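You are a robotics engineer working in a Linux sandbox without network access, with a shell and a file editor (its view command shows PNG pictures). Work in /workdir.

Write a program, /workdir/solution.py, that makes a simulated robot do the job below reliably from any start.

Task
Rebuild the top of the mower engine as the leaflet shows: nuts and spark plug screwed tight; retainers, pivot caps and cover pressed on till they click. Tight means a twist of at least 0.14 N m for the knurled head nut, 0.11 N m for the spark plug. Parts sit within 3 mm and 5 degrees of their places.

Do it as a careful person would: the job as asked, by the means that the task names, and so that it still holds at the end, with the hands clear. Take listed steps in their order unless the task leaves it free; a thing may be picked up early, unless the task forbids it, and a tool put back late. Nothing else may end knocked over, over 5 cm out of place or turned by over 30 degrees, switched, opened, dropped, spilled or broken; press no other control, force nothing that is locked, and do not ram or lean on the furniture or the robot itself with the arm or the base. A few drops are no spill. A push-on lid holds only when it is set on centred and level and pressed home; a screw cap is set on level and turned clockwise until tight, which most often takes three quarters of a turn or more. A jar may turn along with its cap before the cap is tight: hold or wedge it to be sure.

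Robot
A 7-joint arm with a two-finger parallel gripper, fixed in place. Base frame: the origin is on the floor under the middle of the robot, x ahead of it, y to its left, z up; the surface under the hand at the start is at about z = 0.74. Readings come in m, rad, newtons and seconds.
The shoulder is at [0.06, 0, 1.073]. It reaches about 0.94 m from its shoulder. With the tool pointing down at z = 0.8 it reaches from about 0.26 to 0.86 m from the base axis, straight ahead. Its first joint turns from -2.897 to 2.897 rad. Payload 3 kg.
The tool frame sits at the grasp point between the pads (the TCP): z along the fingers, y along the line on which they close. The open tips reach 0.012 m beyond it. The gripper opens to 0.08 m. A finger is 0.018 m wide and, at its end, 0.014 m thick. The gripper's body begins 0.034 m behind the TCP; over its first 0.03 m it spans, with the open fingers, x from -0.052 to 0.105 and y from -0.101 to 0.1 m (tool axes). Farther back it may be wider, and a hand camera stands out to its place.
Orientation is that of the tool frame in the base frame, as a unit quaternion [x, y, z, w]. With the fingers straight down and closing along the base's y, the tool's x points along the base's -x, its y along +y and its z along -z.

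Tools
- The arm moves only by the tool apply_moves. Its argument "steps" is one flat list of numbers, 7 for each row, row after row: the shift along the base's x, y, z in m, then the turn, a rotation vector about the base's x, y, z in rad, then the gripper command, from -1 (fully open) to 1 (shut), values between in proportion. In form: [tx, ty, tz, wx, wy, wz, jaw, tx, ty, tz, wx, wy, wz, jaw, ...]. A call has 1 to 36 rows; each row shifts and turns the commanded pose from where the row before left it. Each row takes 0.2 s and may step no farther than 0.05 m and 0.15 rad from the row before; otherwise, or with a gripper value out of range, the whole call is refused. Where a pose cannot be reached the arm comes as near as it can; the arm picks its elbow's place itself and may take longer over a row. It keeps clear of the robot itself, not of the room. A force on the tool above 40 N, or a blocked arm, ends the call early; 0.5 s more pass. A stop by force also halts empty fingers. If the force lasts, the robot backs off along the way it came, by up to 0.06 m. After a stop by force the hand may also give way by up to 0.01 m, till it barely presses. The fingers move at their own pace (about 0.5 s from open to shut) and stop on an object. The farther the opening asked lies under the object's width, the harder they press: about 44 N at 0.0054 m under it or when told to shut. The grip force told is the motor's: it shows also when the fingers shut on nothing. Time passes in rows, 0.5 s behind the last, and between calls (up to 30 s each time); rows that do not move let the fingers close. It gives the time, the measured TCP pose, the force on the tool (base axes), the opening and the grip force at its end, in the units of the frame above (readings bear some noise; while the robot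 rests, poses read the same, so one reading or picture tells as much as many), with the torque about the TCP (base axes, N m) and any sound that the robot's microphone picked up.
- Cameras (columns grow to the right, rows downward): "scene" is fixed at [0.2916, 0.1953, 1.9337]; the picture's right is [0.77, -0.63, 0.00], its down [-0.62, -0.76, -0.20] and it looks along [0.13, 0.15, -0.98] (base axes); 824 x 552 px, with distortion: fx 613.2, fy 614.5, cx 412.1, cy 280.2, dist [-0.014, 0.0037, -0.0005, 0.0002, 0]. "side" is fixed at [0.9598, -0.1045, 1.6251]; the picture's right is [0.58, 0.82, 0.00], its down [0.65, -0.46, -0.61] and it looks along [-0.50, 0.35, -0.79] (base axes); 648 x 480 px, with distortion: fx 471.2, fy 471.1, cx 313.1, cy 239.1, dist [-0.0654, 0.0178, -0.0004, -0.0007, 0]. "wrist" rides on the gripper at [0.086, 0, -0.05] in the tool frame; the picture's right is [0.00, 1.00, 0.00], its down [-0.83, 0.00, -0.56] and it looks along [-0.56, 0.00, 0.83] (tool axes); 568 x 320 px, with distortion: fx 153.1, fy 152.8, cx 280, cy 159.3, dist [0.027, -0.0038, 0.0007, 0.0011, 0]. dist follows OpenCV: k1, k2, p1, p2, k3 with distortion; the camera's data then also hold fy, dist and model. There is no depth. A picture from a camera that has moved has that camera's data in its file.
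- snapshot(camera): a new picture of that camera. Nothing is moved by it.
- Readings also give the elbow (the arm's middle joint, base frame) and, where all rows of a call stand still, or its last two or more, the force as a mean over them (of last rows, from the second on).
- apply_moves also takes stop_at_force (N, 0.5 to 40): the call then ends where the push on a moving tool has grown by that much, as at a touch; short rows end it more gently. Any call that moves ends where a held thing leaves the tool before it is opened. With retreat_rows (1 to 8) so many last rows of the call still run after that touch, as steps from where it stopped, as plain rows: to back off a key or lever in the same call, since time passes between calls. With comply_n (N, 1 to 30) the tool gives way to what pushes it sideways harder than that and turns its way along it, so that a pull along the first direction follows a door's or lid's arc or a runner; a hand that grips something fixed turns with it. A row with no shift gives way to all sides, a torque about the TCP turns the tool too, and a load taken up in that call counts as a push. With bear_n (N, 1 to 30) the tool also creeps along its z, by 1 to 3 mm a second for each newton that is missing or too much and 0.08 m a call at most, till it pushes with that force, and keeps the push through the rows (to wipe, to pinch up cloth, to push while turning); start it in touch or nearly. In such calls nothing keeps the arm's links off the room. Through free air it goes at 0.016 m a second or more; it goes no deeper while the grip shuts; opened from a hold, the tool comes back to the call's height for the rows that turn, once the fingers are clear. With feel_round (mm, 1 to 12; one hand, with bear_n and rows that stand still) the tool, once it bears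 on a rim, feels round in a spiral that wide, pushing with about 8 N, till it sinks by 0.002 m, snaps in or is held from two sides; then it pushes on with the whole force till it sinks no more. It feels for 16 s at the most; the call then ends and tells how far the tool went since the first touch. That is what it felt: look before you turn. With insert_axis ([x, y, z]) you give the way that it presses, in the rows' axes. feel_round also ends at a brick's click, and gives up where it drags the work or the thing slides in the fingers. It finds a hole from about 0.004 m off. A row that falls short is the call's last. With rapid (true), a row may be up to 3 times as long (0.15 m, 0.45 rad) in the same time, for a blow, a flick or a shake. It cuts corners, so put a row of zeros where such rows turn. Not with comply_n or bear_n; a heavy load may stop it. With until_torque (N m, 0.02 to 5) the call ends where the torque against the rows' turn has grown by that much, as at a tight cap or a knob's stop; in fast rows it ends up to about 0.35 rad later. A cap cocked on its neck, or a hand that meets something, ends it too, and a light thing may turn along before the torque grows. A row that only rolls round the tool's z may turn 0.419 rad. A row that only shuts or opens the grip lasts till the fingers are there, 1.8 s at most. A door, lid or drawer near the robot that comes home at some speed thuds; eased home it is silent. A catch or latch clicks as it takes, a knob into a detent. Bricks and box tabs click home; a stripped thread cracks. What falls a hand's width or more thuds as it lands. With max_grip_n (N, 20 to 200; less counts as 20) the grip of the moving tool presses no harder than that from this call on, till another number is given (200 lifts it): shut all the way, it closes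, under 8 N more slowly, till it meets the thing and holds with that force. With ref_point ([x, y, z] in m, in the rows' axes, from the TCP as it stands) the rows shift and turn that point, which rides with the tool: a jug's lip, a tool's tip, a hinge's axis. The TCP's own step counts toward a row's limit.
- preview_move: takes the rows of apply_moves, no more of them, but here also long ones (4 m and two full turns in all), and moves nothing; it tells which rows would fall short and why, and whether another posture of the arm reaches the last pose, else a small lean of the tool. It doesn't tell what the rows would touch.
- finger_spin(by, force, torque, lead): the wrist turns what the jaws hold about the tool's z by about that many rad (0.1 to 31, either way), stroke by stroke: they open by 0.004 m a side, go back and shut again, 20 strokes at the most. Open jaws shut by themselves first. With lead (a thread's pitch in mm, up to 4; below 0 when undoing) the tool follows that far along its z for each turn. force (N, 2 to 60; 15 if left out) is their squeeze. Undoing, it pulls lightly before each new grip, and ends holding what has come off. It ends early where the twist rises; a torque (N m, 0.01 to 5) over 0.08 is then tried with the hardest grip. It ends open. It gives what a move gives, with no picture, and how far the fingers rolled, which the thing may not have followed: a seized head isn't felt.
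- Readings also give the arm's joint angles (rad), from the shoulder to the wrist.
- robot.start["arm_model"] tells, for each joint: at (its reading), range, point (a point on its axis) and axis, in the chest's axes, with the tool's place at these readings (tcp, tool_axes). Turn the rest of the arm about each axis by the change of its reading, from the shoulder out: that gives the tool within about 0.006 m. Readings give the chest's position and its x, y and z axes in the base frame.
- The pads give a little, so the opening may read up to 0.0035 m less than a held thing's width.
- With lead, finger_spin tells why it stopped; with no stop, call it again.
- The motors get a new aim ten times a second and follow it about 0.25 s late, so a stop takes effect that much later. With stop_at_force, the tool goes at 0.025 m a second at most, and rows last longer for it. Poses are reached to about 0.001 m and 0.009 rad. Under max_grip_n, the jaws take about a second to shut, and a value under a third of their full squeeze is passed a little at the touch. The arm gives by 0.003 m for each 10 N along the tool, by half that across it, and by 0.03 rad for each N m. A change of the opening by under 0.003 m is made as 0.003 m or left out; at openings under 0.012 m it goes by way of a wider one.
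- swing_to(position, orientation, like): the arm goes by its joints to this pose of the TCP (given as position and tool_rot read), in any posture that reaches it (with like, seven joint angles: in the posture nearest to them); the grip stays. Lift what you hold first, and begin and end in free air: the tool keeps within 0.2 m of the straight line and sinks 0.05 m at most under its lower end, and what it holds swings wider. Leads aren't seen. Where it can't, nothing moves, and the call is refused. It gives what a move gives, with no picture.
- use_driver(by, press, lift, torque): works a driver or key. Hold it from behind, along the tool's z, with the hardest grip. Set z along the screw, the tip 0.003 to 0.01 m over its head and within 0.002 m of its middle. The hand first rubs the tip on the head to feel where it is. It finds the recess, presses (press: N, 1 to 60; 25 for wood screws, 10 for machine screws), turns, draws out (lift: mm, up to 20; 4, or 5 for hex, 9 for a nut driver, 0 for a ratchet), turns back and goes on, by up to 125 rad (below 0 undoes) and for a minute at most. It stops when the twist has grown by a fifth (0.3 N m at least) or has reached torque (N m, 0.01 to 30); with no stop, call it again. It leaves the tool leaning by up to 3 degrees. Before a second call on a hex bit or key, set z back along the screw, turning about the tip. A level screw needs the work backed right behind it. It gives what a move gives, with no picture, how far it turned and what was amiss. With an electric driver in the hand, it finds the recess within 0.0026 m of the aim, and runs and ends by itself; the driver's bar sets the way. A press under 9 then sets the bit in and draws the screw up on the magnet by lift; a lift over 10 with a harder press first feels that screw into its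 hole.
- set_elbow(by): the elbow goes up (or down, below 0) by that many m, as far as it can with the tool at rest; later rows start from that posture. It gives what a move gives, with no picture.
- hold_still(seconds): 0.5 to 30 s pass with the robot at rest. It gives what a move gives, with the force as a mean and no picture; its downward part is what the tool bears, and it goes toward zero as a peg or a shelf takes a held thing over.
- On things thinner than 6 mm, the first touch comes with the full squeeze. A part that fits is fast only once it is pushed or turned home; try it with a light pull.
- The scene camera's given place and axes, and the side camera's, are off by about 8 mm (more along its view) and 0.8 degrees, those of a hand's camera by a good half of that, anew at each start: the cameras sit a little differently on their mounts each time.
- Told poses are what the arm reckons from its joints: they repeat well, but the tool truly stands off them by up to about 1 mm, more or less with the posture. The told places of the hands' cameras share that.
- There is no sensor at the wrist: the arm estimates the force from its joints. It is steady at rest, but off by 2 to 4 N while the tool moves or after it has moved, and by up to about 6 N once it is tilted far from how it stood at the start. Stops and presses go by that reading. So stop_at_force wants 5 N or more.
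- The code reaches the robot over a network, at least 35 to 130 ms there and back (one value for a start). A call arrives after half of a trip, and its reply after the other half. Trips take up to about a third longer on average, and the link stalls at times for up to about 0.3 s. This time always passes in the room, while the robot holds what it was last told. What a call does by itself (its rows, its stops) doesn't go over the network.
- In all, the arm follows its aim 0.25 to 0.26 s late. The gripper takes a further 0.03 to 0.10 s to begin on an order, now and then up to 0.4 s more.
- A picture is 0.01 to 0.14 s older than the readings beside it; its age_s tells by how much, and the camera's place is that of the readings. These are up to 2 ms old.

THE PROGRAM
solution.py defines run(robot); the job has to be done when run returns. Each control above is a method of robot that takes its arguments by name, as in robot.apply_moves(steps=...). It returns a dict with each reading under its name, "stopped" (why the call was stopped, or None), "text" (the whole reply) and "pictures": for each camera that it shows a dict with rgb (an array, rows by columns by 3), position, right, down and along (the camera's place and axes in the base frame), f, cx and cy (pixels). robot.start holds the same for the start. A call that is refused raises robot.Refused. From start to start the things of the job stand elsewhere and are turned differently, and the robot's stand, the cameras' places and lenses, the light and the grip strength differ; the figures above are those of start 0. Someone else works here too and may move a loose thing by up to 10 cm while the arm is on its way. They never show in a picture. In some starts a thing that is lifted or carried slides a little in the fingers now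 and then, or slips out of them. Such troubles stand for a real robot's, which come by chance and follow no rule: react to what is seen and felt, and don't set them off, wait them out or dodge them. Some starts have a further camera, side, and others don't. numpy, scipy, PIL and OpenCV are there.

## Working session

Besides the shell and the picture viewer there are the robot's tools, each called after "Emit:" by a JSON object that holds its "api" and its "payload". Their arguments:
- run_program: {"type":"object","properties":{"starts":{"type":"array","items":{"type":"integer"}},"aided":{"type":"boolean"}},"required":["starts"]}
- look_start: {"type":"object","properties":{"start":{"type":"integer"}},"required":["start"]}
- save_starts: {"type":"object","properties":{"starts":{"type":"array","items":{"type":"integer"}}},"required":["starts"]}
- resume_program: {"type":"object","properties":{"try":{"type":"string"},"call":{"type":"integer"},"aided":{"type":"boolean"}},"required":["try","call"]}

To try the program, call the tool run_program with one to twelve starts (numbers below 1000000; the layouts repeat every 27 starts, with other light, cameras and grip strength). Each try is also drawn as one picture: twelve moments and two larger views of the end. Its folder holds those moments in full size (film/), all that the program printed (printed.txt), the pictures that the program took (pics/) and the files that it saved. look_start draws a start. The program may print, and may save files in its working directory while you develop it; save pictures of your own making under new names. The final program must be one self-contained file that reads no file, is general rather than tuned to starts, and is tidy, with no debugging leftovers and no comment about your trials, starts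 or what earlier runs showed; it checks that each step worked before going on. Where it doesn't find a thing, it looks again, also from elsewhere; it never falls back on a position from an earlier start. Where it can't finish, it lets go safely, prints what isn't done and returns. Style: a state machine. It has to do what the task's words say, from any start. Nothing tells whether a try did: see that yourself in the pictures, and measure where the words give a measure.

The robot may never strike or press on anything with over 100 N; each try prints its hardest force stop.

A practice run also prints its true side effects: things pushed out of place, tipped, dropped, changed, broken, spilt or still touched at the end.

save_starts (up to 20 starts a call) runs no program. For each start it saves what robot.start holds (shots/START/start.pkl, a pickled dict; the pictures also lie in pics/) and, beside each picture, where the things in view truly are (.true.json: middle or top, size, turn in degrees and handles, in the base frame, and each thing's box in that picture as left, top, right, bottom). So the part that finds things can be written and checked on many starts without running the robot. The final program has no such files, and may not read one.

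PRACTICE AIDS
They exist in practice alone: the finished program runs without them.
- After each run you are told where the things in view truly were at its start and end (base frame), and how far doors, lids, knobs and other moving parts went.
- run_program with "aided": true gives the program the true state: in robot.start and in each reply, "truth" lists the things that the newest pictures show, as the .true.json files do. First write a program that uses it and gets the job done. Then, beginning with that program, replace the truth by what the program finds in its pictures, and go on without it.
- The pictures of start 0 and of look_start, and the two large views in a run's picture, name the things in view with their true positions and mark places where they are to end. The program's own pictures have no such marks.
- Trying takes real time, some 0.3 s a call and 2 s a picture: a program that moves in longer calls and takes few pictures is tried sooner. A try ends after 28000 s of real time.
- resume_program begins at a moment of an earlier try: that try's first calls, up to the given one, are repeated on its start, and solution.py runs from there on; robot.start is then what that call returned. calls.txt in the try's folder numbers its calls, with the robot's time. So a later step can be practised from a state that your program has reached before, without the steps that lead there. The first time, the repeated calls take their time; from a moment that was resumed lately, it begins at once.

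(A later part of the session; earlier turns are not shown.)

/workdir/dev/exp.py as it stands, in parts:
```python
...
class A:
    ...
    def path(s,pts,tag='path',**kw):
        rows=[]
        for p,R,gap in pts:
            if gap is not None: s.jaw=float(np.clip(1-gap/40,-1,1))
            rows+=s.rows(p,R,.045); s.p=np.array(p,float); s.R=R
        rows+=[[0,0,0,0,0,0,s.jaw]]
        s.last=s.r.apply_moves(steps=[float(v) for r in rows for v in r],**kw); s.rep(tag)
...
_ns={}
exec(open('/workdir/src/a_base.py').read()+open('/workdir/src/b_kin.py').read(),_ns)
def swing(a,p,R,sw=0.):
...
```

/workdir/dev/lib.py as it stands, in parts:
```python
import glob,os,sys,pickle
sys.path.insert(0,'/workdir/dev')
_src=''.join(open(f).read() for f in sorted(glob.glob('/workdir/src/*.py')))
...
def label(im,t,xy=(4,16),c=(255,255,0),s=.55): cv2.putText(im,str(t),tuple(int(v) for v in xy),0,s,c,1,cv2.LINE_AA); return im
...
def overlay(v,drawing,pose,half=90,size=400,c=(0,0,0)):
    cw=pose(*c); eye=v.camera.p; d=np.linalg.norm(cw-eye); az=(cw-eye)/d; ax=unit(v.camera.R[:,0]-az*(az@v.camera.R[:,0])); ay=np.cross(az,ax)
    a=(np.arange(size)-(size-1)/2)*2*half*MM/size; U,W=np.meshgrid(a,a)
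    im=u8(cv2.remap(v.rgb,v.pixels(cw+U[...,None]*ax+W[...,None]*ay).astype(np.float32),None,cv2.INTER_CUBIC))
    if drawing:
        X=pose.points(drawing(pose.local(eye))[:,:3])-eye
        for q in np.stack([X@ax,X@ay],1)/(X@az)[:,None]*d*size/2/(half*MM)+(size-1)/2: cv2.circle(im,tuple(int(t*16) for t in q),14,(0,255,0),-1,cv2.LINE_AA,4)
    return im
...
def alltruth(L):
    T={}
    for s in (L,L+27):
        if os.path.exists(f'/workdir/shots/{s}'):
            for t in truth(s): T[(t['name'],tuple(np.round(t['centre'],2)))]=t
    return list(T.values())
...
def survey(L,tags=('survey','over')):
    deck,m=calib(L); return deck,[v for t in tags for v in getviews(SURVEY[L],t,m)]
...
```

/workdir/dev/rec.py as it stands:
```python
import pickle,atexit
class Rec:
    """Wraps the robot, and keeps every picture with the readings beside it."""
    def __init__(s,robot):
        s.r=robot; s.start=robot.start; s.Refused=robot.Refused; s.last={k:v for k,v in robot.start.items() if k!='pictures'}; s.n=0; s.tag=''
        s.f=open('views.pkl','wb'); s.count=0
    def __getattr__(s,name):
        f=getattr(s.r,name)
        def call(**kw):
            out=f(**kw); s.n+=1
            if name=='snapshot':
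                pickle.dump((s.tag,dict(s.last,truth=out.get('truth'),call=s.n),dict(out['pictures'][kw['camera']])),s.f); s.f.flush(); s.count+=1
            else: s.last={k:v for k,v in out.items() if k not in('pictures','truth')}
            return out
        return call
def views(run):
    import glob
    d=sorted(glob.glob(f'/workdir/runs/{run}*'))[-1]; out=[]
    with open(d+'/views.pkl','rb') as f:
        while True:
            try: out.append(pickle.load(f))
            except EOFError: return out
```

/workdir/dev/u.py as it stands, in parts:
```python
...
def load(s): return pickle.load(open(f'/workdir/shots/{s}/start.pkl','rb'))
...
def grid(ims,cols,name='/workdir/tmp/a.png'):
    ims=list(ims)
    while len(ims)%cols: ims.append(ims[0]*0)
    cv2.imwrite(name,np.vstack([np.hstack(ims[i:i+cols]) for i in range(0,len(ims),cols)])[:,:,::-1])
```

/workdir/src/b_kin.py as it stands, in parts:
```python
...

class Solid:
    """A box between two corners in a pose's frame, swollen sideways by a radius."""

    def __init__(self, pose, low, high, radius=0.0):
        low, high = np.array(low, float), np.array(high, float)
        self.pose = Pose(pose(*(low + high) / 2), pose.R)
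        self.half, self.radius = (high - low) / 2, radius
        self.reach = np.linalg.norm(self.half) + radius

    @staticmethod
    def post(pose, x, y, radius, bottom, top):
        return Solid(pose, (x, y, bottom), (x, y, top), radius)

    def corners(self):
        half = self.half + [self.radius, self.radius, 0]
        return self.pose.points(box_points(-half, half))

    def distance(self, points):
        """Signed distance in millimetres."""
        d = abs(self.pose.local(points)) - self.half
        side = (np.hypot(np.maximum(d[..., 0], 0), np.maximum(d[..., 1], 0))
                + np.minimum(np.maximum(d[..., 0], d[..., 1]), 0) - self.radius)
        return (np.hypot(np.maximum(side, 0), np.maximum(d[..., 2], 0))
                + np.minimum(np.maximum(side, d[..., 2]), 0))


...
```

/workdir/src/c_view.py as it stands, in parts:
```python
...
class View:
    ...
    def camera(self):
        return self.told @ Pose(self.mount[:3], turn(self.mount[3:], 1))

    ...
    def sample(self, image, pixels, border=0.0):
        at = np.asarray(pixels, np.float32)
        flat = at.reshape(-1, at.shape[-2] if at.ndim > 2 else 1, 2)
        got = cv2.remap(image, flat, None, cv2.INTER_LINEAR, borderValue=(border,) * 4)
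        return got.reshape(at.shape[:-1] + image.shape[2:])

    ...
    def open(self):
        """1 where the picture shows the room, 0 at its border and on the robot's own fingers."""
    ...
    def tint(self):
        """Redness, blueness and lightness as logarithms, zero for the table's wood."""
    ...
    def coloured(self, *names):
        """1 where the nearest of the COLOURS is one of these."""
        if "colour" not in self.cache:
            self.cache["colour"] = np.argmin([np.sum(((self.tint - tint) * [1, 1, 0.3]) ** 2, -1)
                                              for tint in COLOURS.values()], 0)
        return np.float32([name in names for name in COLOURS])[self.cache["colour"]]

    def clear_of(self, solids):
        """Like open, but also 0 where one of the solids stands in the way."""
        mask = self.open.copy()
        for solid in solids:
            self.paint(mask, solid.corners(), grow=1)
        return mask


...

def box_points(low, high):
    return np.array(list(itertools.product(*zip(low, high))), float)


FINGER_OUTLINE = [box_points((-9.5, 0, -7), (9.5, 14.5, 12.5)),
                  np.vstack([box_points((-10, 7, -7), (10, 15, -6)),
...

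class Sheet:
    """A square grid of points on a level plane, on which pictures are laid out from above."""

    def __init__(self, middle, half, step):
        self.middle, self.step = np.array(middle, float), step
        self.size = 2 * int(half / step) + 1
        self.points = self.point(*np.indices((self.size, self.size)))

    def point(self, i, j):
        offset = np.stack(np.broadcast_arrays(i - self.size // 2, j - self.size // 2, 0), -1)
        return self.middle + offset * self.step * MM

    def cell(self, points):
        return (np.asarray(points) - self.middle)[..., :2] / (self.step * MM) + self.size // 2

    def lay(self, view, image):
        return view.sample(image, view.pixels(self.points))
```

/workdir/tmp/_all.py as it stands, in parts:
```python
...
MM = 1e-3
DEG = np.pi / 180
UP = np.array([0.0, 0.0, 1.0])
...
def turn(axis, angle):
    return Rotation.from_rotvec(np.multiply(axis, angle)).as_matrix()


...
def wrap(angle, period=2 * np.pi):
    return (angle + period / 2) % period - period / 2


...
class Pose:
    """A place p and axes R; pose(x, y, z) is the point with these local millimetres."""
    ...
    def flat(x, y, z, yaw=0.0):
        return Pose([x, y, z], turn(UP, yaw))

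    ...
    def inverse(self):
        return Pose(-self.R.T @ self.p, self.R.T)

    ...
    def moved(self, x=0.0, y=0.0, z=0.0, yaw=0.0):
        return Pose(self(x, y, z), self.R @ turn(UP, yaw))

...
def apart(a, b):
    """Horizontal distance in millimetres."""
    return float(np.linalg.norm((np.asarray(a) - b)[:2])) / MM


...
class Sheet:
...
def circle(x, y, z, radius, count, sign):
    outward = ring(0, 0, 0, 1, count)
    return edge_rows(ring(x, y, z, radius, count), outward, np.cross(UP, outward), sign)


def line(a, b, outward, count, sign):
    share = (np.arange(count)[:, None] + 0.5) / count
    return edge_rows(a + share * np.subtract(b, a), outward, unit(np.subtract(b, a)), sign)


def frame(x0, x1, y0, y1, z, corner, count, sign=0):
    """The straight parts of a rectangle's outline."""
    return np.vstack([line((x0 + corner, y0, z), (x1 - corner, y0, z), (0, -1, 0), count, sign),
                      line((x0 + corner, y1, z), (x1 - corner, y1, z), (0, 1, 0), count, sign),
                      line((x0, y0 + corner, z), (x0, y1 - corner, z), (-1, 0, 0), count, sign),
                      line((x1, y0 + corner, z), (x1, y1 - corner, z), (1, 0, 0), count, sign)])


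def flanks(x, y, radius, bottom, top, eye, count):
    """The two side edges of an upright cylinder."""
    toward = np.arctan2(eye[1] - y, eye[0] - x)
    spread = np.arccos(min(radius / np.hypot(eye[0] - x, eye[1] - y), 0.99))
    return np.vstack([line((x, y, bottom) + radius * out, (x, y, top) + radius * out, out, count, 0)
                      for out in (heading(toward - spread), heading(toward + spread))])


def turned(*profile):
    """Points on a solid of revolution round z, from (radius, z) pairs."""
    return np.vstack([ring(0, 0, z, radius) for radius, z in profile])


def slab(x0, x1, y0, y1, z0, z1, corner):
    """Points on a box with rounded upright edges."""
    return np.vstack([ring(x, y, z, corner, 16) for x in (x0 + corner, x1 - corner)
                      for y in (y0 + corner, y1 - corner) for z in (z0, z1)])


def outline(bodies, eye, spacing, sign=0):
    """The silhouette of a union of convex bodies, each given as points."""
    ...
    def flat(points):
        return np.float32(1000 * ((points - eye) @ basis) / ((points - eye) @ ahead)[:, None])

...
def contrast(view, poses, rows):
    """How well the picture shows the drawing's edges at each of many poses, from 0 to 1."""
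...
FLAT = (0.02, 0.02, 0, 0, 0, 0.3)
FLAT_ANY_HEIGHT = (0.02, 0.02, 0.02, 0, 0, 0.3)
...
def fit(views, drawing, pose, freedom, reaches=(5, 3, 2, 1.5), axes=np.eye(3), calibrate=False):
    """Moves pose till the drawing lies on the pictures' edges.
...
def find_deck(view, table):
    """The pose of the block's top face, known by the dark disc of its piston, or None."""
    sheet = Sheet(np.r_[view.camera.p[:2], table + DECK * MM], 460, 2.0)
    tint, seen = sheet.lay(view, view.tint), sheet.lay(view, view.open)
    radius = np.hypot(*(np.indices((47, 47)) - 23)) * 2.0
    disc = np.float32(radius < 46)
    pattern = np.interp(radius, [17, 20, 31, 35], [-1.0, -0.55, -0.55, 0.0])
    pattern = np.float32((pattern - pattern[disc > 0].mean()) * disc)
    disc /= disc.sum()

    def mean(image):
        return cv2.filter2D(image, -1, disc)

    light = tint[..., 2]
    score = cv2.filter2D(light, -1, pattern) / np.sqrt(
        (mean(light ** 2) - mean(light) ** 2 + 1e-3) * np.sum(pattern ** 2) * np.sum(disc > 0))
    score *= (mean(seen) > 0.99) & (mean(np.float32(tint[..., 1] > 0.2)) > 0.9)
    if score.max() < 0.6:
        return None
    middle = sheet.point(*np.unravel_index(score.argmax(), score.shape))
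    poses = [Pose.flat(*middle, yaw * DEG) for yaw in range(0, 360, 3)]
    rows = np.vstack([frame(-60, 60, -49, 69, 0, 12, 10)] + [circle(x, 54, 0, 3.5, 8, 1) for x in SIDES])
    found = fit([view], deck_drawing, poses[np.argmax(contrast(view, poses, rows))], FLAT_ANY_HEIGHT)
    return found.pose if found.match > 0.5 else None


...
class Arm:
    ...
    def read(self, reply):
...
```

View /workdir/tmp/a.png

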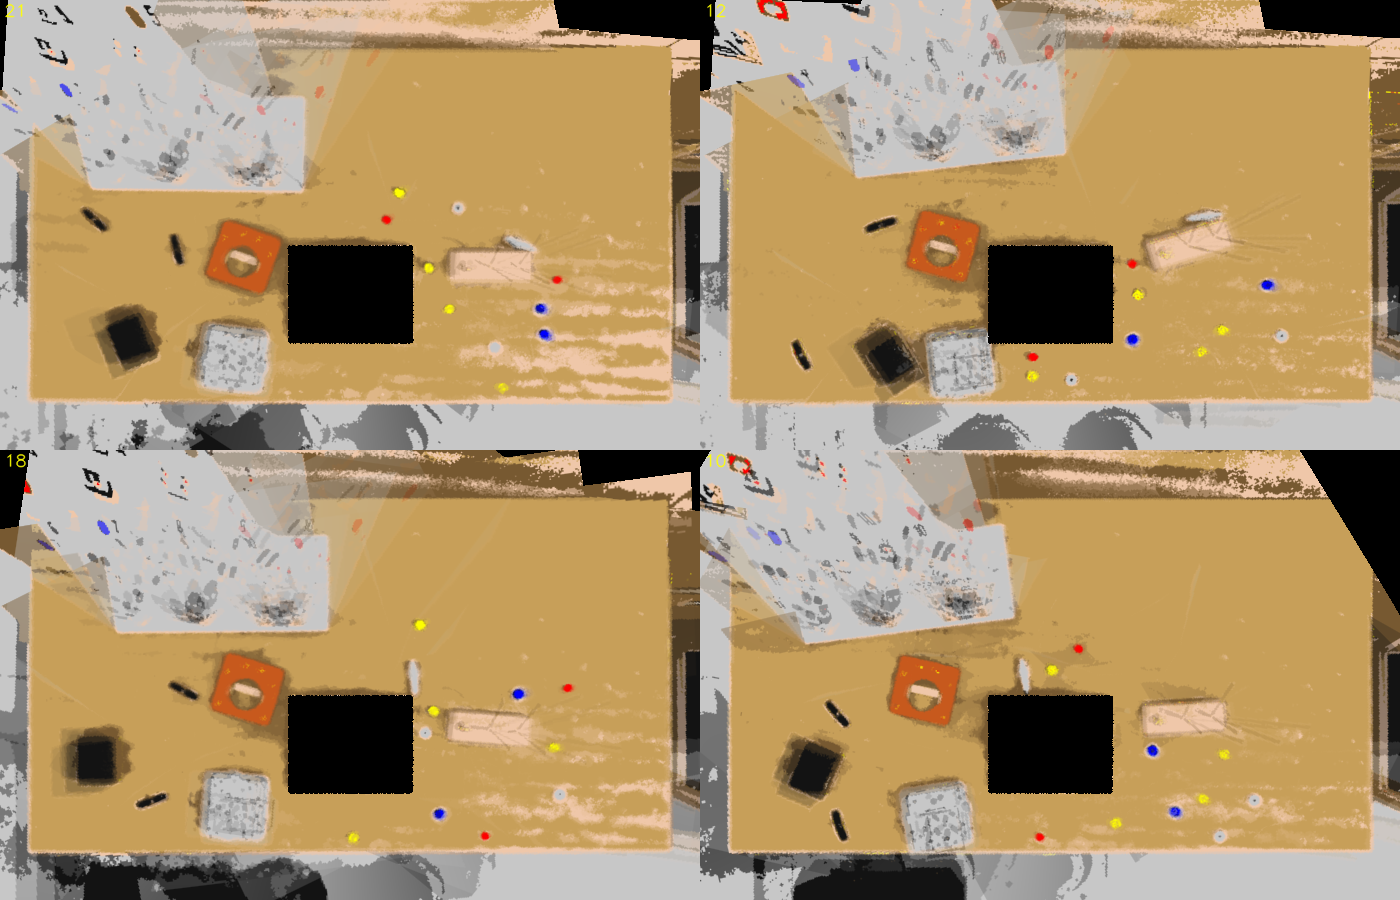

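```bash
cd /workdir && python - <<'E'
s=open('src/c_view.py').read()
s=s[:s.index("class Sheet")]+'''class Sheet:
    """A square grid of points on a level plane, on which pictures are laid out from above."""

    def __init__(self, views, middle, half, step, hiding=()):
        self.middle, self.step = np.array(middle, float), step
        self.size = 2 * int(half / step) + 1
        points = self.point(*np.indices((self.size, self.size)))
        self.layers = []
        for view in views:
            pixels = view.pixels(points)
            distance = np.linalg.norm(points - view.camera.p, axis=-1)
            steep = (view.camera.p[2] - self.middle[2]) / distance
            weight = view.sample(view.clear_of(hiding), pixels) * (steep > 0.4) / distance ** 3
            self.layers.append((view, pixels, np.float32(weight)))
        self.weight = sum(weight for _, _, weight in self.layers)
        self.seen = np.float32(self.weight > 0)

    def point(self, i, j):
        offset = np.stack(np.broadcast_arrays(i - self.size // 2, j - self.size // 2, 0), -1)
        return self.middle + offset * self.step * MM

    def blend(self, image_of):
        return sum(view.sample(image_of(view), pixels) * weight
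                   for view, pixels, weight in self.layers) / (self.weight + 1e-9)

    def share(self, *colours):
        return self.blend(lambda view: view.coloured(*colours))

    def mean(self, image, stencil):
        """The mean of the image under the stencil at each cell, and how much of it is in sight."""
        stencil = np.float32(stencil) / np.sum(stencil)
        seen = cv2.filter2D(self.seen, -1, stencil, borderType=cv2.BORDER_CONSTANT)
        return cv2.filter2D(image, -1, stencil, borderType=cv2.BORDER_CONSTANT) / (seen + 1e-3), seen

    def offsets(self, reach):
        """Offsets (mm) of the cells of a stencil from its middle."""
        cells = np.arange(-int(reach / self.step) - 1, int(reach / self.step) + 2) * self.step
        return np.stack(np.meshgrid(cells, cells, [0.0], indexing="ij"), -1)[:, :, 0]


'''
s=s.replace('''def box_points(low, high):
    return np.array(list(itertools.product(*zip(low, high))), float)


''','')
open('src/c_view.py','w').write(s)
s=open('src/b_kin.py').read()
s=s.replace('''class Solid:''','''def box_points(low, high):
    return np.array(list(itertools.product(*zip(low, high))), float)


class Solid:''')
open('src/b_kin.py','w').write(s)
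E
cat > src/e_parts.py <<'E'
# ------------------------------------------------------------------------------------------------
# The engine and its parts. Round parts have their origin at the foot of their axis; the block,
# the gasket and the head have it on their top face.
# ------------------------------------------------------------------------------------------------

TABLE_GUESS = 0.74
DECK = 160.0        # the block's top face over the table
STUDS = [(-48, 33), (48, 33), (48, -33), (-48, -33)]
SIDES = (16, -16)   # x of the two valves, rocker posts and push rods
POST_Y, ROD_Y, PLUG_Y = 27, 54, -34
ROD_LENGTH = 126


def deck_drawing(eye):
    return np.vstack([frame(-60, 60, -49, 69, 0, 12, 10), circle(0, 0, 0, 18.5, 20, 1)]
                     + [circle(x, ROD_Y, 0, 3.5, 8, 1) for x in SIDES]
                     + [flanks(x, y, 3.7, 8, 40, eye, 4) for x, y in STUDS])


def gasket_drawing(eye):
    return np.vstack([frame(-60, 60, -49, 69, 0, 12, 10), circle(0, 0, 0, 33, 20, 0)]
                     + [circle(x, y, 0, 4.4, 6, 0) for x, y in STUDS]
                     + [circle(x, ROD_Y, 0, 4.2, 6, 0) for x in SIDES])


def head_drawing(eye):
    return np.vstack([frame(-60, 60, -49, 67, 0, 12, 8), circle(0, PLUG_Y, 0, 7.2, 14, 1),
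                      frame(-29.5, 29.5, -13.5, 67.5, 10, 3, 6)]
                     + [circle(x, y, 0, 4.35, 8, 1) for x, y in STUDS])


def silhouette(*bodies, spacing=3.0, marks=()):
    return lambda eye: np.vstack([outline(bodies, eye, spacing), *marks])


def holder_drawing(eye):
    return np.vstack([frame(-80, 80, -30, 30, 23, 2, 8), circle(-55, 0, 23, 7, 16, 1)])


def leaflet_drawing(eye):
    return np.vstack([line((-210, 0, 3), (210, 0, 3), (0, -1, 0), 30, 0)]
                     + [line((x, 10, 17), (x, 75, 130), (np.sign(x), 0, 0), 10, 0) for x in (-216, 216)])


def upright(radius, bottom, top, x=0, y=0):
    return (x, y, bottom), (x, y, top), radius


def box(x0, x1, y0, y1, z0, z1, corner=0):
    return (x0 + corner, y0 + corner, z0), (x1 - corner, y1 - corner, z1), corner


def at(x=0.0, y=0.0, z=0.0, R=np.eye(3)):
    return Pose(np.array([x, y, z]) * MM, R)


@dataclass(eq=False)
class Kind:
    name: str
    count: int
    drawing: object
    boxes: list             # (low corner, high corner, swelling) of the solids that cover it
    colour: str = ""        # its patch of colour as it lies on the table: half sizes and height
    half: tuple = ()
    level: float = 8.0
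    rest: Pose = field(default_factory=at)      # its frame in that of the patch, on the table
    ways: int = 1           # in how many ways round the patch can be read

    @property
    def round(self):
        return len(self.half) == 1


BLOCK = Kind("block", 1, deck_drawing,
             [box(-122, 122, -84, 108, -160, -148), box(-78, 90, -68, 78, -148, -50, 10),
              box(-62, 62, -52, 72, -50, 0, 10), box(-115, 130, -8, 18, -113, -87)]
             + [upright(4, 0, 44, x, y) for x, y in STUDS])
LEAFLET = Kind("leaflet", 1, leaflet_drawing,
               [box(-218, 218, 15.2 * k - 3, 190, 26.6 * k, 26.6 * k + 27) for k in range(10)],
               "grey", (216, 14), 0, at(y=-14), 2)
HEAD = Kind("head", 1, head_drawing,
            [box(-60, 60, -49, 69, -34, 0, 10), box(-29.5, 29.5, -13.5, 67.5, 0, 10)]
            + [upright(r, z0, z1, x, y) for x in SIDES
               for y, r, z0, z1 in ((POST_Y, 6.4, 0, 30), (POST_Y, 3.75, 30, 46), (0, 4.5, 0, 29))],
            "grey", (60, 59), 34, at(0, -9, 34), 4)
GASKET = Kind("gasket", 1, gasket_drawing, [box(-60, 60, -49, 69, -1.5, 0, 10)],
              "copper", (60, 59), 15, at(0, -10, 15.3), 4)
STAND = Kind("gasket's stand", 1, None, [box(-40, 40, -40, 60, -15.3, -1.5)])
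COVER = Kind("cover", 1, silhouette(slab(-33.2, 33.2, -44.4, 44.4, 0, 55, 2), spacing=6),
             [box(-33.2, 33.2, -44.4, 44.4, 0, 55), upright(9, 55, 69)], "black", (33, 44), 45)
HOLDER = Kind("rod holder", 1, holder_drawing, [box(-80, 80, -30, 30, 0, 23)],
              "pale", (80, 30), 23, ways=2)
ROD = Kind("push rod", 2, silhouette(turned((3, 25), (3, ROD_LENGTH)), spacing=5),
           [upright(3, 0, ROD_LENGTH)])
ROCKER = Kind("rocker", 2, silhouette(slab(-8, 8, -33, 33, 0, 10, 2), spacing=4),
              [box(-8, 8, -33, 33, 0, 10)], "black", (8, 33))
PLUG = Kind("spark plug", 1,
            silhouette(turned((6.5, 0), (6.5, 12)), turned((9, 12), (9, 17)), turned((10.8, 17), (10.8, 32)),
                       turned((6.7, 32), (5.7, 62)), turned((3, 62), (3, 70))),
            [upright(6.5, 0, 12), upright(11.5, 12, 32), upright(6.7, 32, 70)],
            "grey", (8, 33), 10, at(0, 35, 10, turn([1, 0, 0], 90 * DEG)), 2)
NUT = Kind("nut", 4, silhouette(turned((10, 0), (10, 3)), turned((9, 3), (9, 18))),
           [upright(10, 0, 18)], "brass", (9.5,))
SPRING = Kind("spring", 2, silhouette(turned((10.4, 0), (10.4, 20))), [upright(10.4, 0, 20)],
              "blue", (10.4,))
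RETAINER = Kind("retainer", 2, silhouette(turned((10.5, 0), (10.5, 8))), [upright(10.5, 0, 8)],
                "grey", (10.5,))
CAP = Kind("pivot cap", 2, silhouette(turned((6, 0), (6, 6)), turned((7.3, 6), (7.3, 15.5)), spacing=2.5),
           [upright(7.3, 0, 15.5)], "red", (7.3,))
LOOSE = (HEAD, GASKET, COVER, ROCKER, PLUG, NUT, SPRING, CAP, RETAINER)


@dataclass(eq=False)
class Thing:
    kind: Kind
    pose: Pose

    @property
    def solids(self):
        return [Solid(self.pose, *shape) for shape in self.kind.boxes]

    @property
    def patch(self):
        return self.pose @ self.kind.rest.inverse()


def solids_of(things):
    return [solid for thing in things for solid in thing.solids]


E
cat > src/f_find.py <<'E'
# ------------------------------------------------------------------------------------------------
# Finding things
# ------------------------------------------------------------------------------------------------

def find_deck(view, table):
    """The pose of the block's top face, known by the dark disc of its piston, or None."""
    sheet = Sheet([view], np.r_[view.camera.p[:2], table + DECK * MM], 460, 2.0)
    light = sheet.blend(lambda v: v.tint[..., 2])
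    radius = np.linalg.norm(sheet.offsets(45), axis=-1)
    disc = radius < 46
    pattern = np.interp(radius, [17, 20, 31, 35], [-1.0, -0.55, -0.55, 0.0])
    pattern = np.float32((pattern - pattern[disc].mean()) * disc)
    mean, seen = sheet.mean(light, disc)
    spread = np.maximum(sheet.mean(light ** 2, disc)[0] - mean ** 2, 0) + 1e-3
    score = cv2.filter2D(light, -1, pattern) / np.sqrt(spread * np.sum(pattern ** 2) * disc.sum())
    score *= (seen > 0.99) & (sheet.mean(sheet.share("grey", "black"), disc)[0] > 0.8)
    if score.max() < 0.6:
        return None
    middle = sheet.point(*np.unravel_index(score.argmax(), score.shape))
    poses = [Pose.flat(*middle, yaw * DEG) for yaw in range(0, 360, 3)]
    rows = np.vstack([frame(-60, 60, -49, 69, 0, 12, 10)] + [circle(x, ROD_Y, 0, 3.5, 8, 1) for x in SIDES])
    found = fit([view], deck_drawing, poses[np.argmax(contrast(view, poses, rows))], FLAT_ANY_HEIGHT)
    return found.pose if found.match > 0.5 else None


def patches(sheet, kind, table, most):
    """Poses on the table at which a patch of the kind's colour and shape stands out, best first."""
    own, wood = sheet.share(kind.colour), sheet.share("wood", "shade", "pale")
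    margin = 2 + 0.1 * min(kind.half)
    offsets = sheet.offsets(np.linalg.norm(kind.half) + 5 * margin + 5)
    best, best_yaw = np.zeros_like(own), np.zeros_like(own)
    for yaw in [0] if kind.round else np.arange(0, np.pi, min(15 * DEG, 8 / max(kind.half))):
        local = abs(offsets @ turn(UP, yaw))[..., :2]
        out = np.linalg.norm(local, axis=-1) - kind.half if kind.round else (local - kind.half).max(-1)
        inner, outer = (out < -margin / 2) & (out > -22), (out > margin) & (out < 2 * margin + 4)
        if kind is LEAFLET:
            outer &= (offsets @ turn(UP, yaw))[..., 1] ** 2 < kind.half[1] ** 2
        (inside, seen), (around, _) = sheet.mean(own, inner), sheet.mean(own, outer)
        score = (inside - around) * (seen > 0.5) * np.minimum(sheet.mean(wood, outer)[0] / 0.5, 1)
        best_yaw[score > best] = yaw
        best = np.maximum(best, score)
    found = []
    while len(found) < most and best.max() > 0.3:
        cell = np.unravel_index(best.argmax(), best.shape)
        found.append((best.max(), Pose.flat(*sheet.point(*cell)[:2], table, best_yaw[cell])))
        cv2.circle(best, (int(cell[1]), int(cell[0])), int(max(*kind.half, 16) / sheet.step), 0, -1)
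    return found


E
cat > dev/det.py <<'E'
import sys,time; sys.path.insert(0,'/workdir/dev')
from lib import *
np.set_printoptions(precision=2,suppress=True,linewidth=200)
NM={'head':'cylinder','gasket':'gasket','cover':'cover','rocker':'rocker','spark plug':'plug','nut':'nut','spring':'valve spring','pivot cap':'cap','retainer':'retainer','rod holder':'rod'}
for L in map(int,sys.argv[1:]):
    deck,V=survey(L); table=deck.p[2]-.16; t0=time.time()
    known=[Thing(BLOCK,deck)]; T=alltruth(L); out=[]
    for k in (HOLDER,)+LOOSE:
        sh=Sheet(V,np.r_[deck.p[:2],table+k.level*MM],660,2.5 if min(k.half)<12 else 5,solids_of(known))
        P=patches(sh,k,table,k.count+1)
        tr=[t['centre'] for t in T if NM[k.name] in t['name']]
        out.append(k.name[:4]+' '+' '.join(f"{s:.2f}/{min([apart(p.p,c) for c in tr]+[999]):.0f}" for s,p in P))
        if k is not HOLDER: known+=[Thing(k,p@k.rest) for s,p in P[:k.count]]
    print(L,' | '.join(out),f'{time.time()-t0:.0f}s')
E
python dev/det.py 21 12 18 10
```

```text
21 rod  0.86/2 0.56/466 | head 0.92/4 0.38/444 | gask 0.98/4 0.46/85 | cove 0.91/999 0.32/999 | rock 0.71/2 0.63/6 0.32/999 | spar 0.69/1 0.55/729 | nut 0.85/1 0.80/2 0.76/2 0.51/1 | spri 0.79/2 0.61/3 | pivo 0.88/2 0.82/363 | reta 0.97/1 0.69/1 0.48/541 9s
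12 rod  0.85/2 0.58/436 | head 0.88/3 0.48/646 | gask 0.97/4 0.36/86 | cove 0.90/999 0.35/999 | rock 0.75/4 0.69/2 0.40/198 | spar 0.72/4 0.60/619 | nut 0.81/1 0.70/1 0.68/2 0.57/1 | spri 0.83/3 0.75/2 | pivo 0.93/272 0.85/2 0.74/856 | reta 0.91/2 0.89/2 0.80/953 9s
18 rod  0.84/4 0.78/546 | head 0.94/2 0.44/591 | gask 0.97/2 0.34/84 | cove 0.86/999 0.34/999 | rock 0.73/2 0.67/3 0.42/271 | spar 0.80/1 0.62/468 | nut 0.88/2 0.77/2 0.66/1 0.61/2 | spri 0.90/1 0.71/2 | pivo 0.92/340 0.91/1 0.84/999 | reta 0.97/3 0.95/1 0.51/508 9s
10 rod  0.85/4 0.49/500 | head 0.84/0 0.49/512 | gask 0.96/1 0.32/72 | cove 0.92/999 0.33/999 | rock 0.83/2 0.70/1 0.39/226 | spar 0.81/2 0.68/760 | nut 0.73/1 0.65/2 0.63/1 0.59/1 | spri 0.76/2 0.66/1 | pivo 0.93/384 0.87/1 0.77/974 | reta 0.95/1 0.94/0 0.69/248 9s
```

```bash
cd /workdir && python - <<'E'
s=open('src/f_find.py').read()
s=s[:s.index("def patches")]+'''def find_leaflet(views, deck, table):
    """The leaflet on its stand, known by the long edge between its paper and the table, or None."""
    sheet = Sheet(views, np.r_[deck.p[:2], table], 700, 4.0, Thing(BLOCK, deck).solids)
    paper, offsets, found = sheet.share("grey", "black"), sheet.offsets(250), []
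    for yaw in deck.yaw + np.arange(-45, 46, 3) * DEG:
        x, y, _ = np.moveaxis(offsets @ turn(UP, yaw), -1, 0)
        band, front, ends = (sheet.mean(paper, stencil)[0] for stencil in (
            (abs(x) < 212) & (abs(y - 16) < 12), (abs(x) < 216) & (abs(y + 12) < 8),
            (abs(abs(x) - 232) < 10) & (abs(y) < 10)))
        score = band - front - ends
        found.append((score.max(), Pose(sheet.point(*np.unravel_index(score.argmax(), score.shape)),
                                        turn(UP, yaw))))
    score, pose = max(found, key=lambda pair: pair[0])
    return Thing(LEAFLET, fit(views, leaflet_drawing, pose, FLAT).pose) if score > 0.55 else None


def patches(sheet, kind, table, allowed):
    """(score, pose on the table) where a patch of the kind's colour and shape stands out."""
    own, wood = sheet.share(kind.colour), sheet.share("wood", "shade", "pale")
    margin = 2 + 0.1 * min(kind.half)
    offsets = sheet.offsets(np.linalg.norm(kind.half) + 3 * margin + 6)
    best, best_yaw = np.zeros_like(own), np.zeros_like(own)
    for yaw in [0] if kind.round else np.arange(0, np.pi, min(12 * DEG, 8 / max(kind.half))):
        local = abs(offsets @ turn(UP, yaw))[..., :2]
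        out = np.linalg.norm(local, axis=-1) - kind.half if kind.round else (local - kind.half).max(-1)
        inner, outer = (out < -margin / 2) & (out > -22), (out > margin) & (out < 2 * margin + 4)
        inside, seen = sheet.mean(own, inner)
        score = ((inside - sheet.mean(own, outer)[0]) * (seen > 0.5) * allowed
                 * np.minimum(sheet.mean(wood, outer)[0] / 0.5, 1))
        best_yaw[score > best] = yaw
        best = np.maximum(best, score)
    for _ in range(kind.count + 2):
        cell = np.unravel_index(best.argmax(), best.shape)
        if best[cell] > 0.35:
            yield best[cell], Pose.flat(*sheet.point(*cell)[:2], table, best_yaw[cell])
        cv2.circle(best, (int(cell[1]), int(cell[0])), int(max(*kind.half, 16) / sheet.step), 0, -1)


def nearest_views(views, point, hiding, count):
    """The closest few views that have the point in sight."""
    clear = [view for view in views
             if view.sample(view.clear_of(hiding), view.pixels(point[None]))[0] > 0.99]
    return sorted(clear, key=lambda view: np.linalg.norm(view.camera.p - point))[:count]


def find_things(views, wanted, known, table, middle, half, shoulder):
    """Things lying on the table round middle, beside the known ones; wanted has counts by kind."""
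    found = []
    for kind, count in wanted.items():
        hiding = solids_of(known + found)
        sheet = Sheet(views, np.r_[middle[:2], table + kind.level * MM], half,
                      2.5 if min(kind.half) < 12 else 5.0, hiding)
        allowed = np.linalg.norm((sheet.point(*np.indices(sheet.seen.shape)) - shoulder)[..., :2], axis=-1) < 0.98
        rated = []
        for score, patch in patches(sheet, kind, table, allowed):
            pose = patch @ kind.rest
            near = nearest_views(views, patch(z=kind.level), hiding, 3)
            if near and not kind.round:
                best = max((fit(near, kind.drawing, patch.moved(yaw=2 * np.pi * way / kind.ways) @ kind.rest,
                                FLAT, (3, 2, 1.5)) for way in range(kind.ways)), key=lambda f: f.match)
                score, pose = score * min(best.match / 0.7, 1), best.pose
            rated.append((score, Thing(kind, pose)))
        rated.sort(key=lambda pair: -pair[0])
        DEBUG.append((kind, rated))
        found += [thing for score, thing in rated[:count] if score > 0.4]
    return found


DEBUG = []
'''
open('src/f_find.py','w').write(s)
s=open('src/e_parts.py').read()
s=s.replace(''' for k in range(10)],
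               "grey", (216, 14), 0, at(y=-14), 2)''',' for k in range(10)])')
open('src/e_parts.py','w').write(s)
E
cat > dev/det.py <<'E'
import sys,time; sys.path.insert(0,'/workdir/dev')
from lib import *
np.set_printoptions(precision=2,suppress=True,linewidth=200)
NM={'head':'cylinder','gasket':'gasket','cover':'cover','rocker':'rocker','spark plug':'plug','nut':'nut','spring':'valve spring','pivot cap':'cap','retainer':'retainer','rod holder':'rod'}
for L in map(int,sys.argv[1:]):
    deck,V=survey(L); table=deck.p[2]-.16; t0=time.time()
    known=[Thing(BLOCK,deck)]; T=alltruth(L); out=[]
    leaf=find_leaflet(V,deck,table); known.append(leaf); DEBUG.clear()
    F=find_things(V,{k:k.count for k in (HOLDER,)+LOOSE},known,table,deck.p,660,np.array([.06,0,1.07]))
    for k,rated in DEBUG:
        tr=[t for t in T if NM[k.name] in t['name']]
        def err(th):
            if not tr: return ''
            t=min(tr,key=lambda t:apart(th.patch.p,t['centre'])); d=apart(th.patch.p,t['centre'])
            if d>50: return ''
            return f'/{d:.0f}'+('' if k.round else f',{wrap(th.patch.yaw-t["yaw"]*DEG,np.pi if k is ROCKER else 2*np.pi)/DEG:.0f}')
        out.append(k.name[:4]+' '+' '.join(f"{s*100:.0f}{err(th)}" for s,th in rated))
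    print(L,deck.local(leaf.pose.p)[:2].round(0),' | '.join(out),f'{time.time()-t0:.0f}s',flush=True)
    pickle.dump([(t.kind.name,t.pose.p,t.pose.R) for t in known+F],open(f'/workdir/tmp/things{L}.pkl','wb'))
E
(python dev/det.py 0 1 2 3 4 5 6 7 8 9 10 11 12 13 > tmp/d1.txt 2>&1 &) ; OMP_NUM_THREADS=1 python dev/det.py 14 15 16 17 18 19 20 21 22 23 24 25 26 > tmp/d2.txt 2>&1; sleep 20; cat tmp/d1.txt tmp/d2.txt
```

```text
0 [ -43. -572.] rod  92/1,-0 | head 91/2,-0 | gask 97/2,-0 | cove 92 24 22 | rock 80/2,-0 77/1,-1 | spar 59/1,-3 38 34 | nut 69/1 68/1 68/2 56/1 | spri 81/4 80/1 | pivo 92/2 88 | reta 90/3 89/2 52 52 11s
1 [ 489. -523.] rod  90/2,-0 14 11/28,169 | head 92/1,0 9 5 | gask 97/1,0 22 19 | cove 88 14 8 | rock 73/2,-0 67/3,-0 56 48 | spar 67/0,-2 22 22 | nut 75/0 74/1 69/1 66/2 | spri 73/0 63/1 | pivo 93/1 85 | reta 98/1 97/1 50 47 12s
2 [-487. -657.] rod  90/2,-0 | head 84/0,0 10 6 | gask 97/1,0 23 | cove 90 23 11 | rock 78/1,0 73/1,-0 28 24 | spar 60/2,7 34 25 | nut 68/1 66/2 60/3 57/3 | spri 85/2 77/1 | pivo 86 85/4 | reta 93/2 87/2 51 50 12s
3 [-400. -582.] rod  90/2,-0 22 17/29,179 | head 75/1,-0 14 | gask 97/1,0 28 | cove 83 | rock 77/1,-0 65/4,1 22/38,-10 | spar 50/0,-2 36 32 | nut 73/2 71/3 67/3 65/1 | spri 78/0 75/1 | pivo 89/2 88 | reta 77/1 63/2 52 52 12s
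4 [-167. -591.] rod  91/2,-0 8 8 | head 95/2,0 14 | gask 98/1,0 | cove 88 | rock 68/3,-1 63/1,0 | spar 63/2,-1 35 32 | nut 85/3 59/1 49/0 48/3 | spri 73/3 72/1 | pivo 87/2 83 | reta 98/2 60/4 51 51 11s
5 [ 527. -629.] rod  86/3,-0 13 12/29,-0 | head 96/2,0 | gask 98/1,0 21 | cove 88 | rock 74/2,-0 73/1,-1 34 29 | spar 79/4,-176 21 18 | nut 83/2 71/3 70/2 64/4 | spri 77/2 69/2 | pivo 94/3 90 | reta 98/3 88/2 51 50 12s
6 [-168. -565.] rod  88/2,-0 23 15/25,179 | head 90/2,0 5 | gask 95/1,0 | cove 87 | rock 72/3,1 65/2,-1 | spar 59/2,1 40 31 | nut 81/3 70/1 67/2 62/2 | spri 80/2 67/1 | pivo 84 77/2 | reta 87/1 80/1 48 48 11s
7 [-143. -639.] rod  89/3,0 16 | head 91/2,0 14 | gask 98/1,1 51 | cove 88 22 | rock 81/2,1 73/4,-0 46 44 | spar 53/2,7 40 27 | nut 80/2 74/1 63/2 62/3 | spri 86/2 66/0 | pivo 95 92/1 | reta 99/2 85/1 51 49 12s
8 [ 107. -710.] rod  88/3,-0 17 13 | head 60/2,0 14 12 | gask 96/1,0 | cove 92 23 18 | rock 77/0,0 73/1,-0 44 26 | spar 68/0,-2 42 26 | nut 79/2 62/2 59/4 57/2 | spri 80/1 80/0 | pivo 91 85/2 | reta 90/1 89/1 49 47 12s
9 [ 489. -697.] rod  85/2,0 22 16/29,179 | head 82/2,-0 17 17 | gask 96/1,0 20 20 | cove 90 | rock 82/0,-1 81/1,1 38 33 | spar 72/0,4 35 34 | nut 77/2 63/2 63/1 60/4 | spri 85/1 83/0 | pivo 92 90/2 | reta 94/1 78/1 52 52 13s
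10 [-114. -612.] rod  85/1,0 22 | head 84/1,-0 6 5 | gask 96/1,-0 | cove 92 | rock 83/0,-0 75/1,0 31 26 | spar 70/2,-1 29 22 | nut 73/1 65/2 63/1 59/1 | spri 76/2 66/1 | pivo 93 87/1 | reta 95/1 94/0 53 52 13s
11 [ -92. -633.] rod  95/2,0 11 | head 95/1,0 10 5 | gask 98/1,0 38 | cove 93 25 22 | rock 70/1,-0 66/2,1 | spar 77/1,-2 31 29 | nut 89/0 81/2 59/0 49/2 | spri 88/1 84/2 | pivo 87/2 86 | reta 93/1 90/1 50 49 13s
12 [ 350. -623.] rod  85/2,-1 | head 88/1,-0 17 15 | gask 97/1,0 18 | cove 90 9 | rock 72/0,-0 69/2,-1 26 25 | spar 53/4,-9 35 21 | nut 81/1 70/1 68/2 57/1 | spri 83/3 75/2 | pivo 93 85/2 | reta 91/2 89/2 53 50 12s
13 [ 225. -589.] rod  87/1,-0 | head 92/3,0 | gask 97/2,0 22 17 | cove 89 24 | rock 75/2,0 63/1,1 | spar 74/1,2 33 33 | nut 85/1 78/1 74/1 68/1 | spri 87/1 61/1 | pivo 89 87/3 | reta 96/2 69/2 49 45 12s
14 [ 452. -538.] rod  93/4,-0 15/28,180 | head 91/3,0 13 8 | gask 98/1,-0 53 | cove 88 | rock 81/2,0 80/3,1 | spar 44/3,-4 37 33 | nut 80/2 71/3 65/2 59/3 | spri 86/3 73/1 | pivo 97 94/2 | reta 92/4 85/2 52 52 12s
15 [-161. -591.] rod  90/2,-0 28 | head 91/1,0 13 9 | gask 98/1,-0 | cove 91 20 18 | rock 65/3,0 64/2,1 | spar 58/2,5 40 33 | nut 83/2 80/2 80/1 73/0 | spri 81/1 60/1 | pivo 87/2 85 | reta 99/0 59/1 52 49 11s
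16 [-176. -607.] rod  87/2,-0 14 14/30,-1 | head 94/2,0 13 12 | gask 97/1,1 | cove 89 | rock 61/2,0 44/1,2 | spar 65/3,-5 30 28 | nut 79/1 68/1 67/2 66/3 | spri 55/3 54/3 | pivo 89 85/1 | reta 99/2 96/1 48 47 11s
17 [ -79. -651.] rod  87/1,0 14/36,0 | head 94/3,0 15 8 | gask 97/1,-0 17 | cove 92 19 | rock 72/2,-0 70/3,-0 | spar 68/3,-5 35 33 | nut 81/3 76/0 63/2 62/2 | spri 75/3 72/2 | pivo 96/1 93 | reta 99/2 86/2 50 50 12s
18 [-479. -605.] rod  84/2,-0 22 | head 94/1,0 11 | gask 97/1,-0 | cove 86 | rock 72/2,0 66/2,-2 30 22 | spar 68/0,3 38 29 | nut 88/2 77/2 66/1 61/2 | spri 90/1 71/2 | pivo 92 91/1 | reta 97/3 95/1 51 51 12s
19 [-401. -575.] rod  94/1,0 16/26,0 14 | head 89/1,-0 15 7 | gask 97/1,-1 37 | cove 93 31 | rock 82/1,-0 75/2,-0 30 24 | spar 73/1,4 36 34 | nut 83/2 76/1 66/2 63/1 | spri 86/2 72/2 | pivo 90/2 89 | reta 99/2 99/2 51 51 12s
20 [-376. -622.] rod  86/2,-0 22 8 | head 86/1,0 15 7 | gask 97/1,-0 | cove 93 21 | rock 77/1,-1 72/2,-1 | spar 54/1,0 39 37 | nut 84/1 79/1 73/1 56/2 | spri 87/2 81/0 | pivo 94 90/0 | reta 99/0 89/0 59 53 12s
21 [ 388. -601.] rod  86/1,0 22 9 | head 92/2,1 14 12 | gask 98/1,-0 19 | cove 91 | rock 69/1,0 62/7,1 | spar 71/2,-2 38 27 | nut 85/1 80/2 76/2 51/1 | spri 79/2 61/3 | pivo 88/2 82 | reta 97/1 69/1 48 48 12s
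22 [-147. -634.] rod  91/3,0 | head 88/1,-0 18 14 | gask 97/1,-0 48 | cove 42 | rock 79/0,-0 75/1,-0 38 27 | spar 55/2,6 35 30 | nut 81/1 80/1 72/1 51/3 | spri 87/1 79/3 | pivo 96/2 93 | reta 97/1 91/1 53 51 12s
23 [-108. -600.] rod  91/1,-0 14 12/29,0 | head 90/1,-0 11 | gask 95/1,-0 43 21 | cove 87 | rock 75/1,0 44/1,0 | spar 61/0,6 37 32 | nut 68/1 65/0 64/1 61/1 | spri 80/2 75/2 | pivo 86 84/4 | reta 93/0 91/1 49 46 12s
24 [ -77. -659.] rod  89/2,-0 13 | head 84/3,-0 17 6 | gask 98/2,-0 | cove 89 17 15 | rock 60/2,0 52/2,-0 | spar 77/3,3 35 33 | nut 80/3 79/3 56/3 50/2 | spri 70/3 55/1 | pivo 93 90/2 | reta 80/3 64/2 51 49 12s
25 [-567. -695.] rod  93/2,0 43 17 | head 86/1,-0 16 14 | gask 97/1,-0 26 20 | cove 90 22 9 | rock 70/1,-0 68/1,-0 42 38 | spar 70/2,1 36 31 | nut 82/2 74/0 68/2 60/2 | spri 82/1 66/3 | pivo 91/2 89 | reta 98/3 54/0 50 48 13s
26 [-238. -616.] rod  93/3,-0 16 | head 93/2,-0 15 7 | gask 98/1,-0 | cove 87 24 | rock 74/2,1 72/1,-1 | spar 68/1,-5 33 32 | nut 79/2 76/1 72/2 68/2 | spri 68/2 67/2 | pivo 93/1 93 | reta 94/2 94/2 53 49 13s
```

```bash
cd /workdir && python - <<'E'
s=open('src/f_find.py').read()
a=s.index("    paper, offsets, found = "); b=s.index("        found.append((score.max()")
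s=s[:a]+'''    paper, wood = sheet.share("grey", "black"), sheet.share("wood", "shade", "pale")
    offsets, found = sheet.offsets(250), []
    for yaw in deck.yaw + np.arange(-45, 46, 2) * DEG:
        x, y, _ = np.moveaxis(offsets @ turn(UP, yaw), -1, 0)
        score = (sheet.mean(paper, (abs(x) < 212) & (abs(y - 16) < 12))[0]
                 * sheet.mean(wood, (abs(x) < 216) & (abs(y + 12) < 8))[0]
                 * sheet.mean(wood, (abs(abs(x) - 232) < 10) & (abs(y - 6) < 10))[0] ** 0.5)
'''+s[b:]
open('src/f_find.py','w').write(s)
E
(OMP_NUM_THREADS=1 python dev/det.py 0 1 2 3 4 5 6 7 8 9 10 11 12 13 > tmp/d1.txt 2>&1 &) ; OMP_NUM_THREADS=1 python dev/det.py 14 15 16 17 18 19 20 21 22 23 24 25 26 > tmp/d2.txt 2>&1; sleep 20; cat tmp/d1.txt tmp/d2.txt | sed 's/rod .*cove/cove/; s/| rock.*| spar/| spar/; s/| nut.*reta/| reta/'
cat >> dev/lib.py <<'E'
def things(L):
    K={k.name:k for k in (BLOCK,LEAFLET,HOLDER)+LOOSE}
    return [Thing(K[n],Pose(p,R)) for n,p,R in pickle.load(open(f'/workdir/tmp/things{L}.pkl','rb'))]
E
python - <<'E'
import sys; sys.path.insert(0,'dev')
from lib import *
ims=[]
for L,k,half in ((22,COVER,90),(3,COVER,90),(5,PLUG,50),(14,PLUG,50),(23,ROCKER,50),(8,HEAD,100),(3,LEAFLET,300),(12,LEAFLET,300)):
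    deck,V=survey(L); T=things(L); t=[t for t in T if t.kind is k][-1]
    v=nearest_views(V,t.pose(0,-20 if k is LEAFLET else 0,10),T[0].solids,1)[0]
    ims.append(label(overlay(v,k.drawing,t.pose,half,330,(0,0,30 if k in (PLUG,COVER) else 0)),L))
grid(ims,4)
E
```

```text
/workdir/tmp/_all.py:774: RuntimeWarning: invalid value encountered in sqrt
  * sheet.mean(wood, (abs(abs(x) - 232) < 10) & (abs(y - 6) < 10))[0] ** 0.5)
Traceback (most recent call last):
  File "/workdir/dev/det.py", line 9, in <module>
    F=find_things(V,{k:k.count for k in (HOLDER,)+LOOSE},known,table,deck.p,660,np.array([.06,0,1.07]))
  File "/workdir/tmp/_all.py", line 814, in find_things
    hiding = solids_of(known + found)
  File "/workdir/tmp/_all.py", line 737, in solids_of
    return [solid for thing in things for solid in thing.solids]
                                                   ^^^^^^^^^^^^
AttributeError: 'NoneType' object has no attribute 'solids'
/workdir/tmp/_all.py:774: RuntimeWarning: invalid value encountered in sqrt
  * sheet.mean(wood, (abs(abs(x) - 232) < 10) & (abs(y - 6) < 10))[0] ** 0.5)
Traceback (most recent call last):
  File "/workdir/dev/det.py", line 9, in <module>
    F=find_things(V,{k:k.count for k in (HOLDER,)+LOOSE},known,table,deck.p,660,np.array([.06,0,1.07]))
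  File "/workdir/tmp/_all.py", line 814, in find_things
    hiding = solids_of(known + found)
  File "/workdir/tmp/_all.py", line 737, in solids_of
    return [solid for thing in things for solid in thing.solids]
                                                   ^^^^^^^^^^^^
AttributeError: 'NoneType' object has no attribute 'solids'Traceback (most recent call last):
  File "<stdin>", line 6, in <module>
IndexError: list index out of range
```

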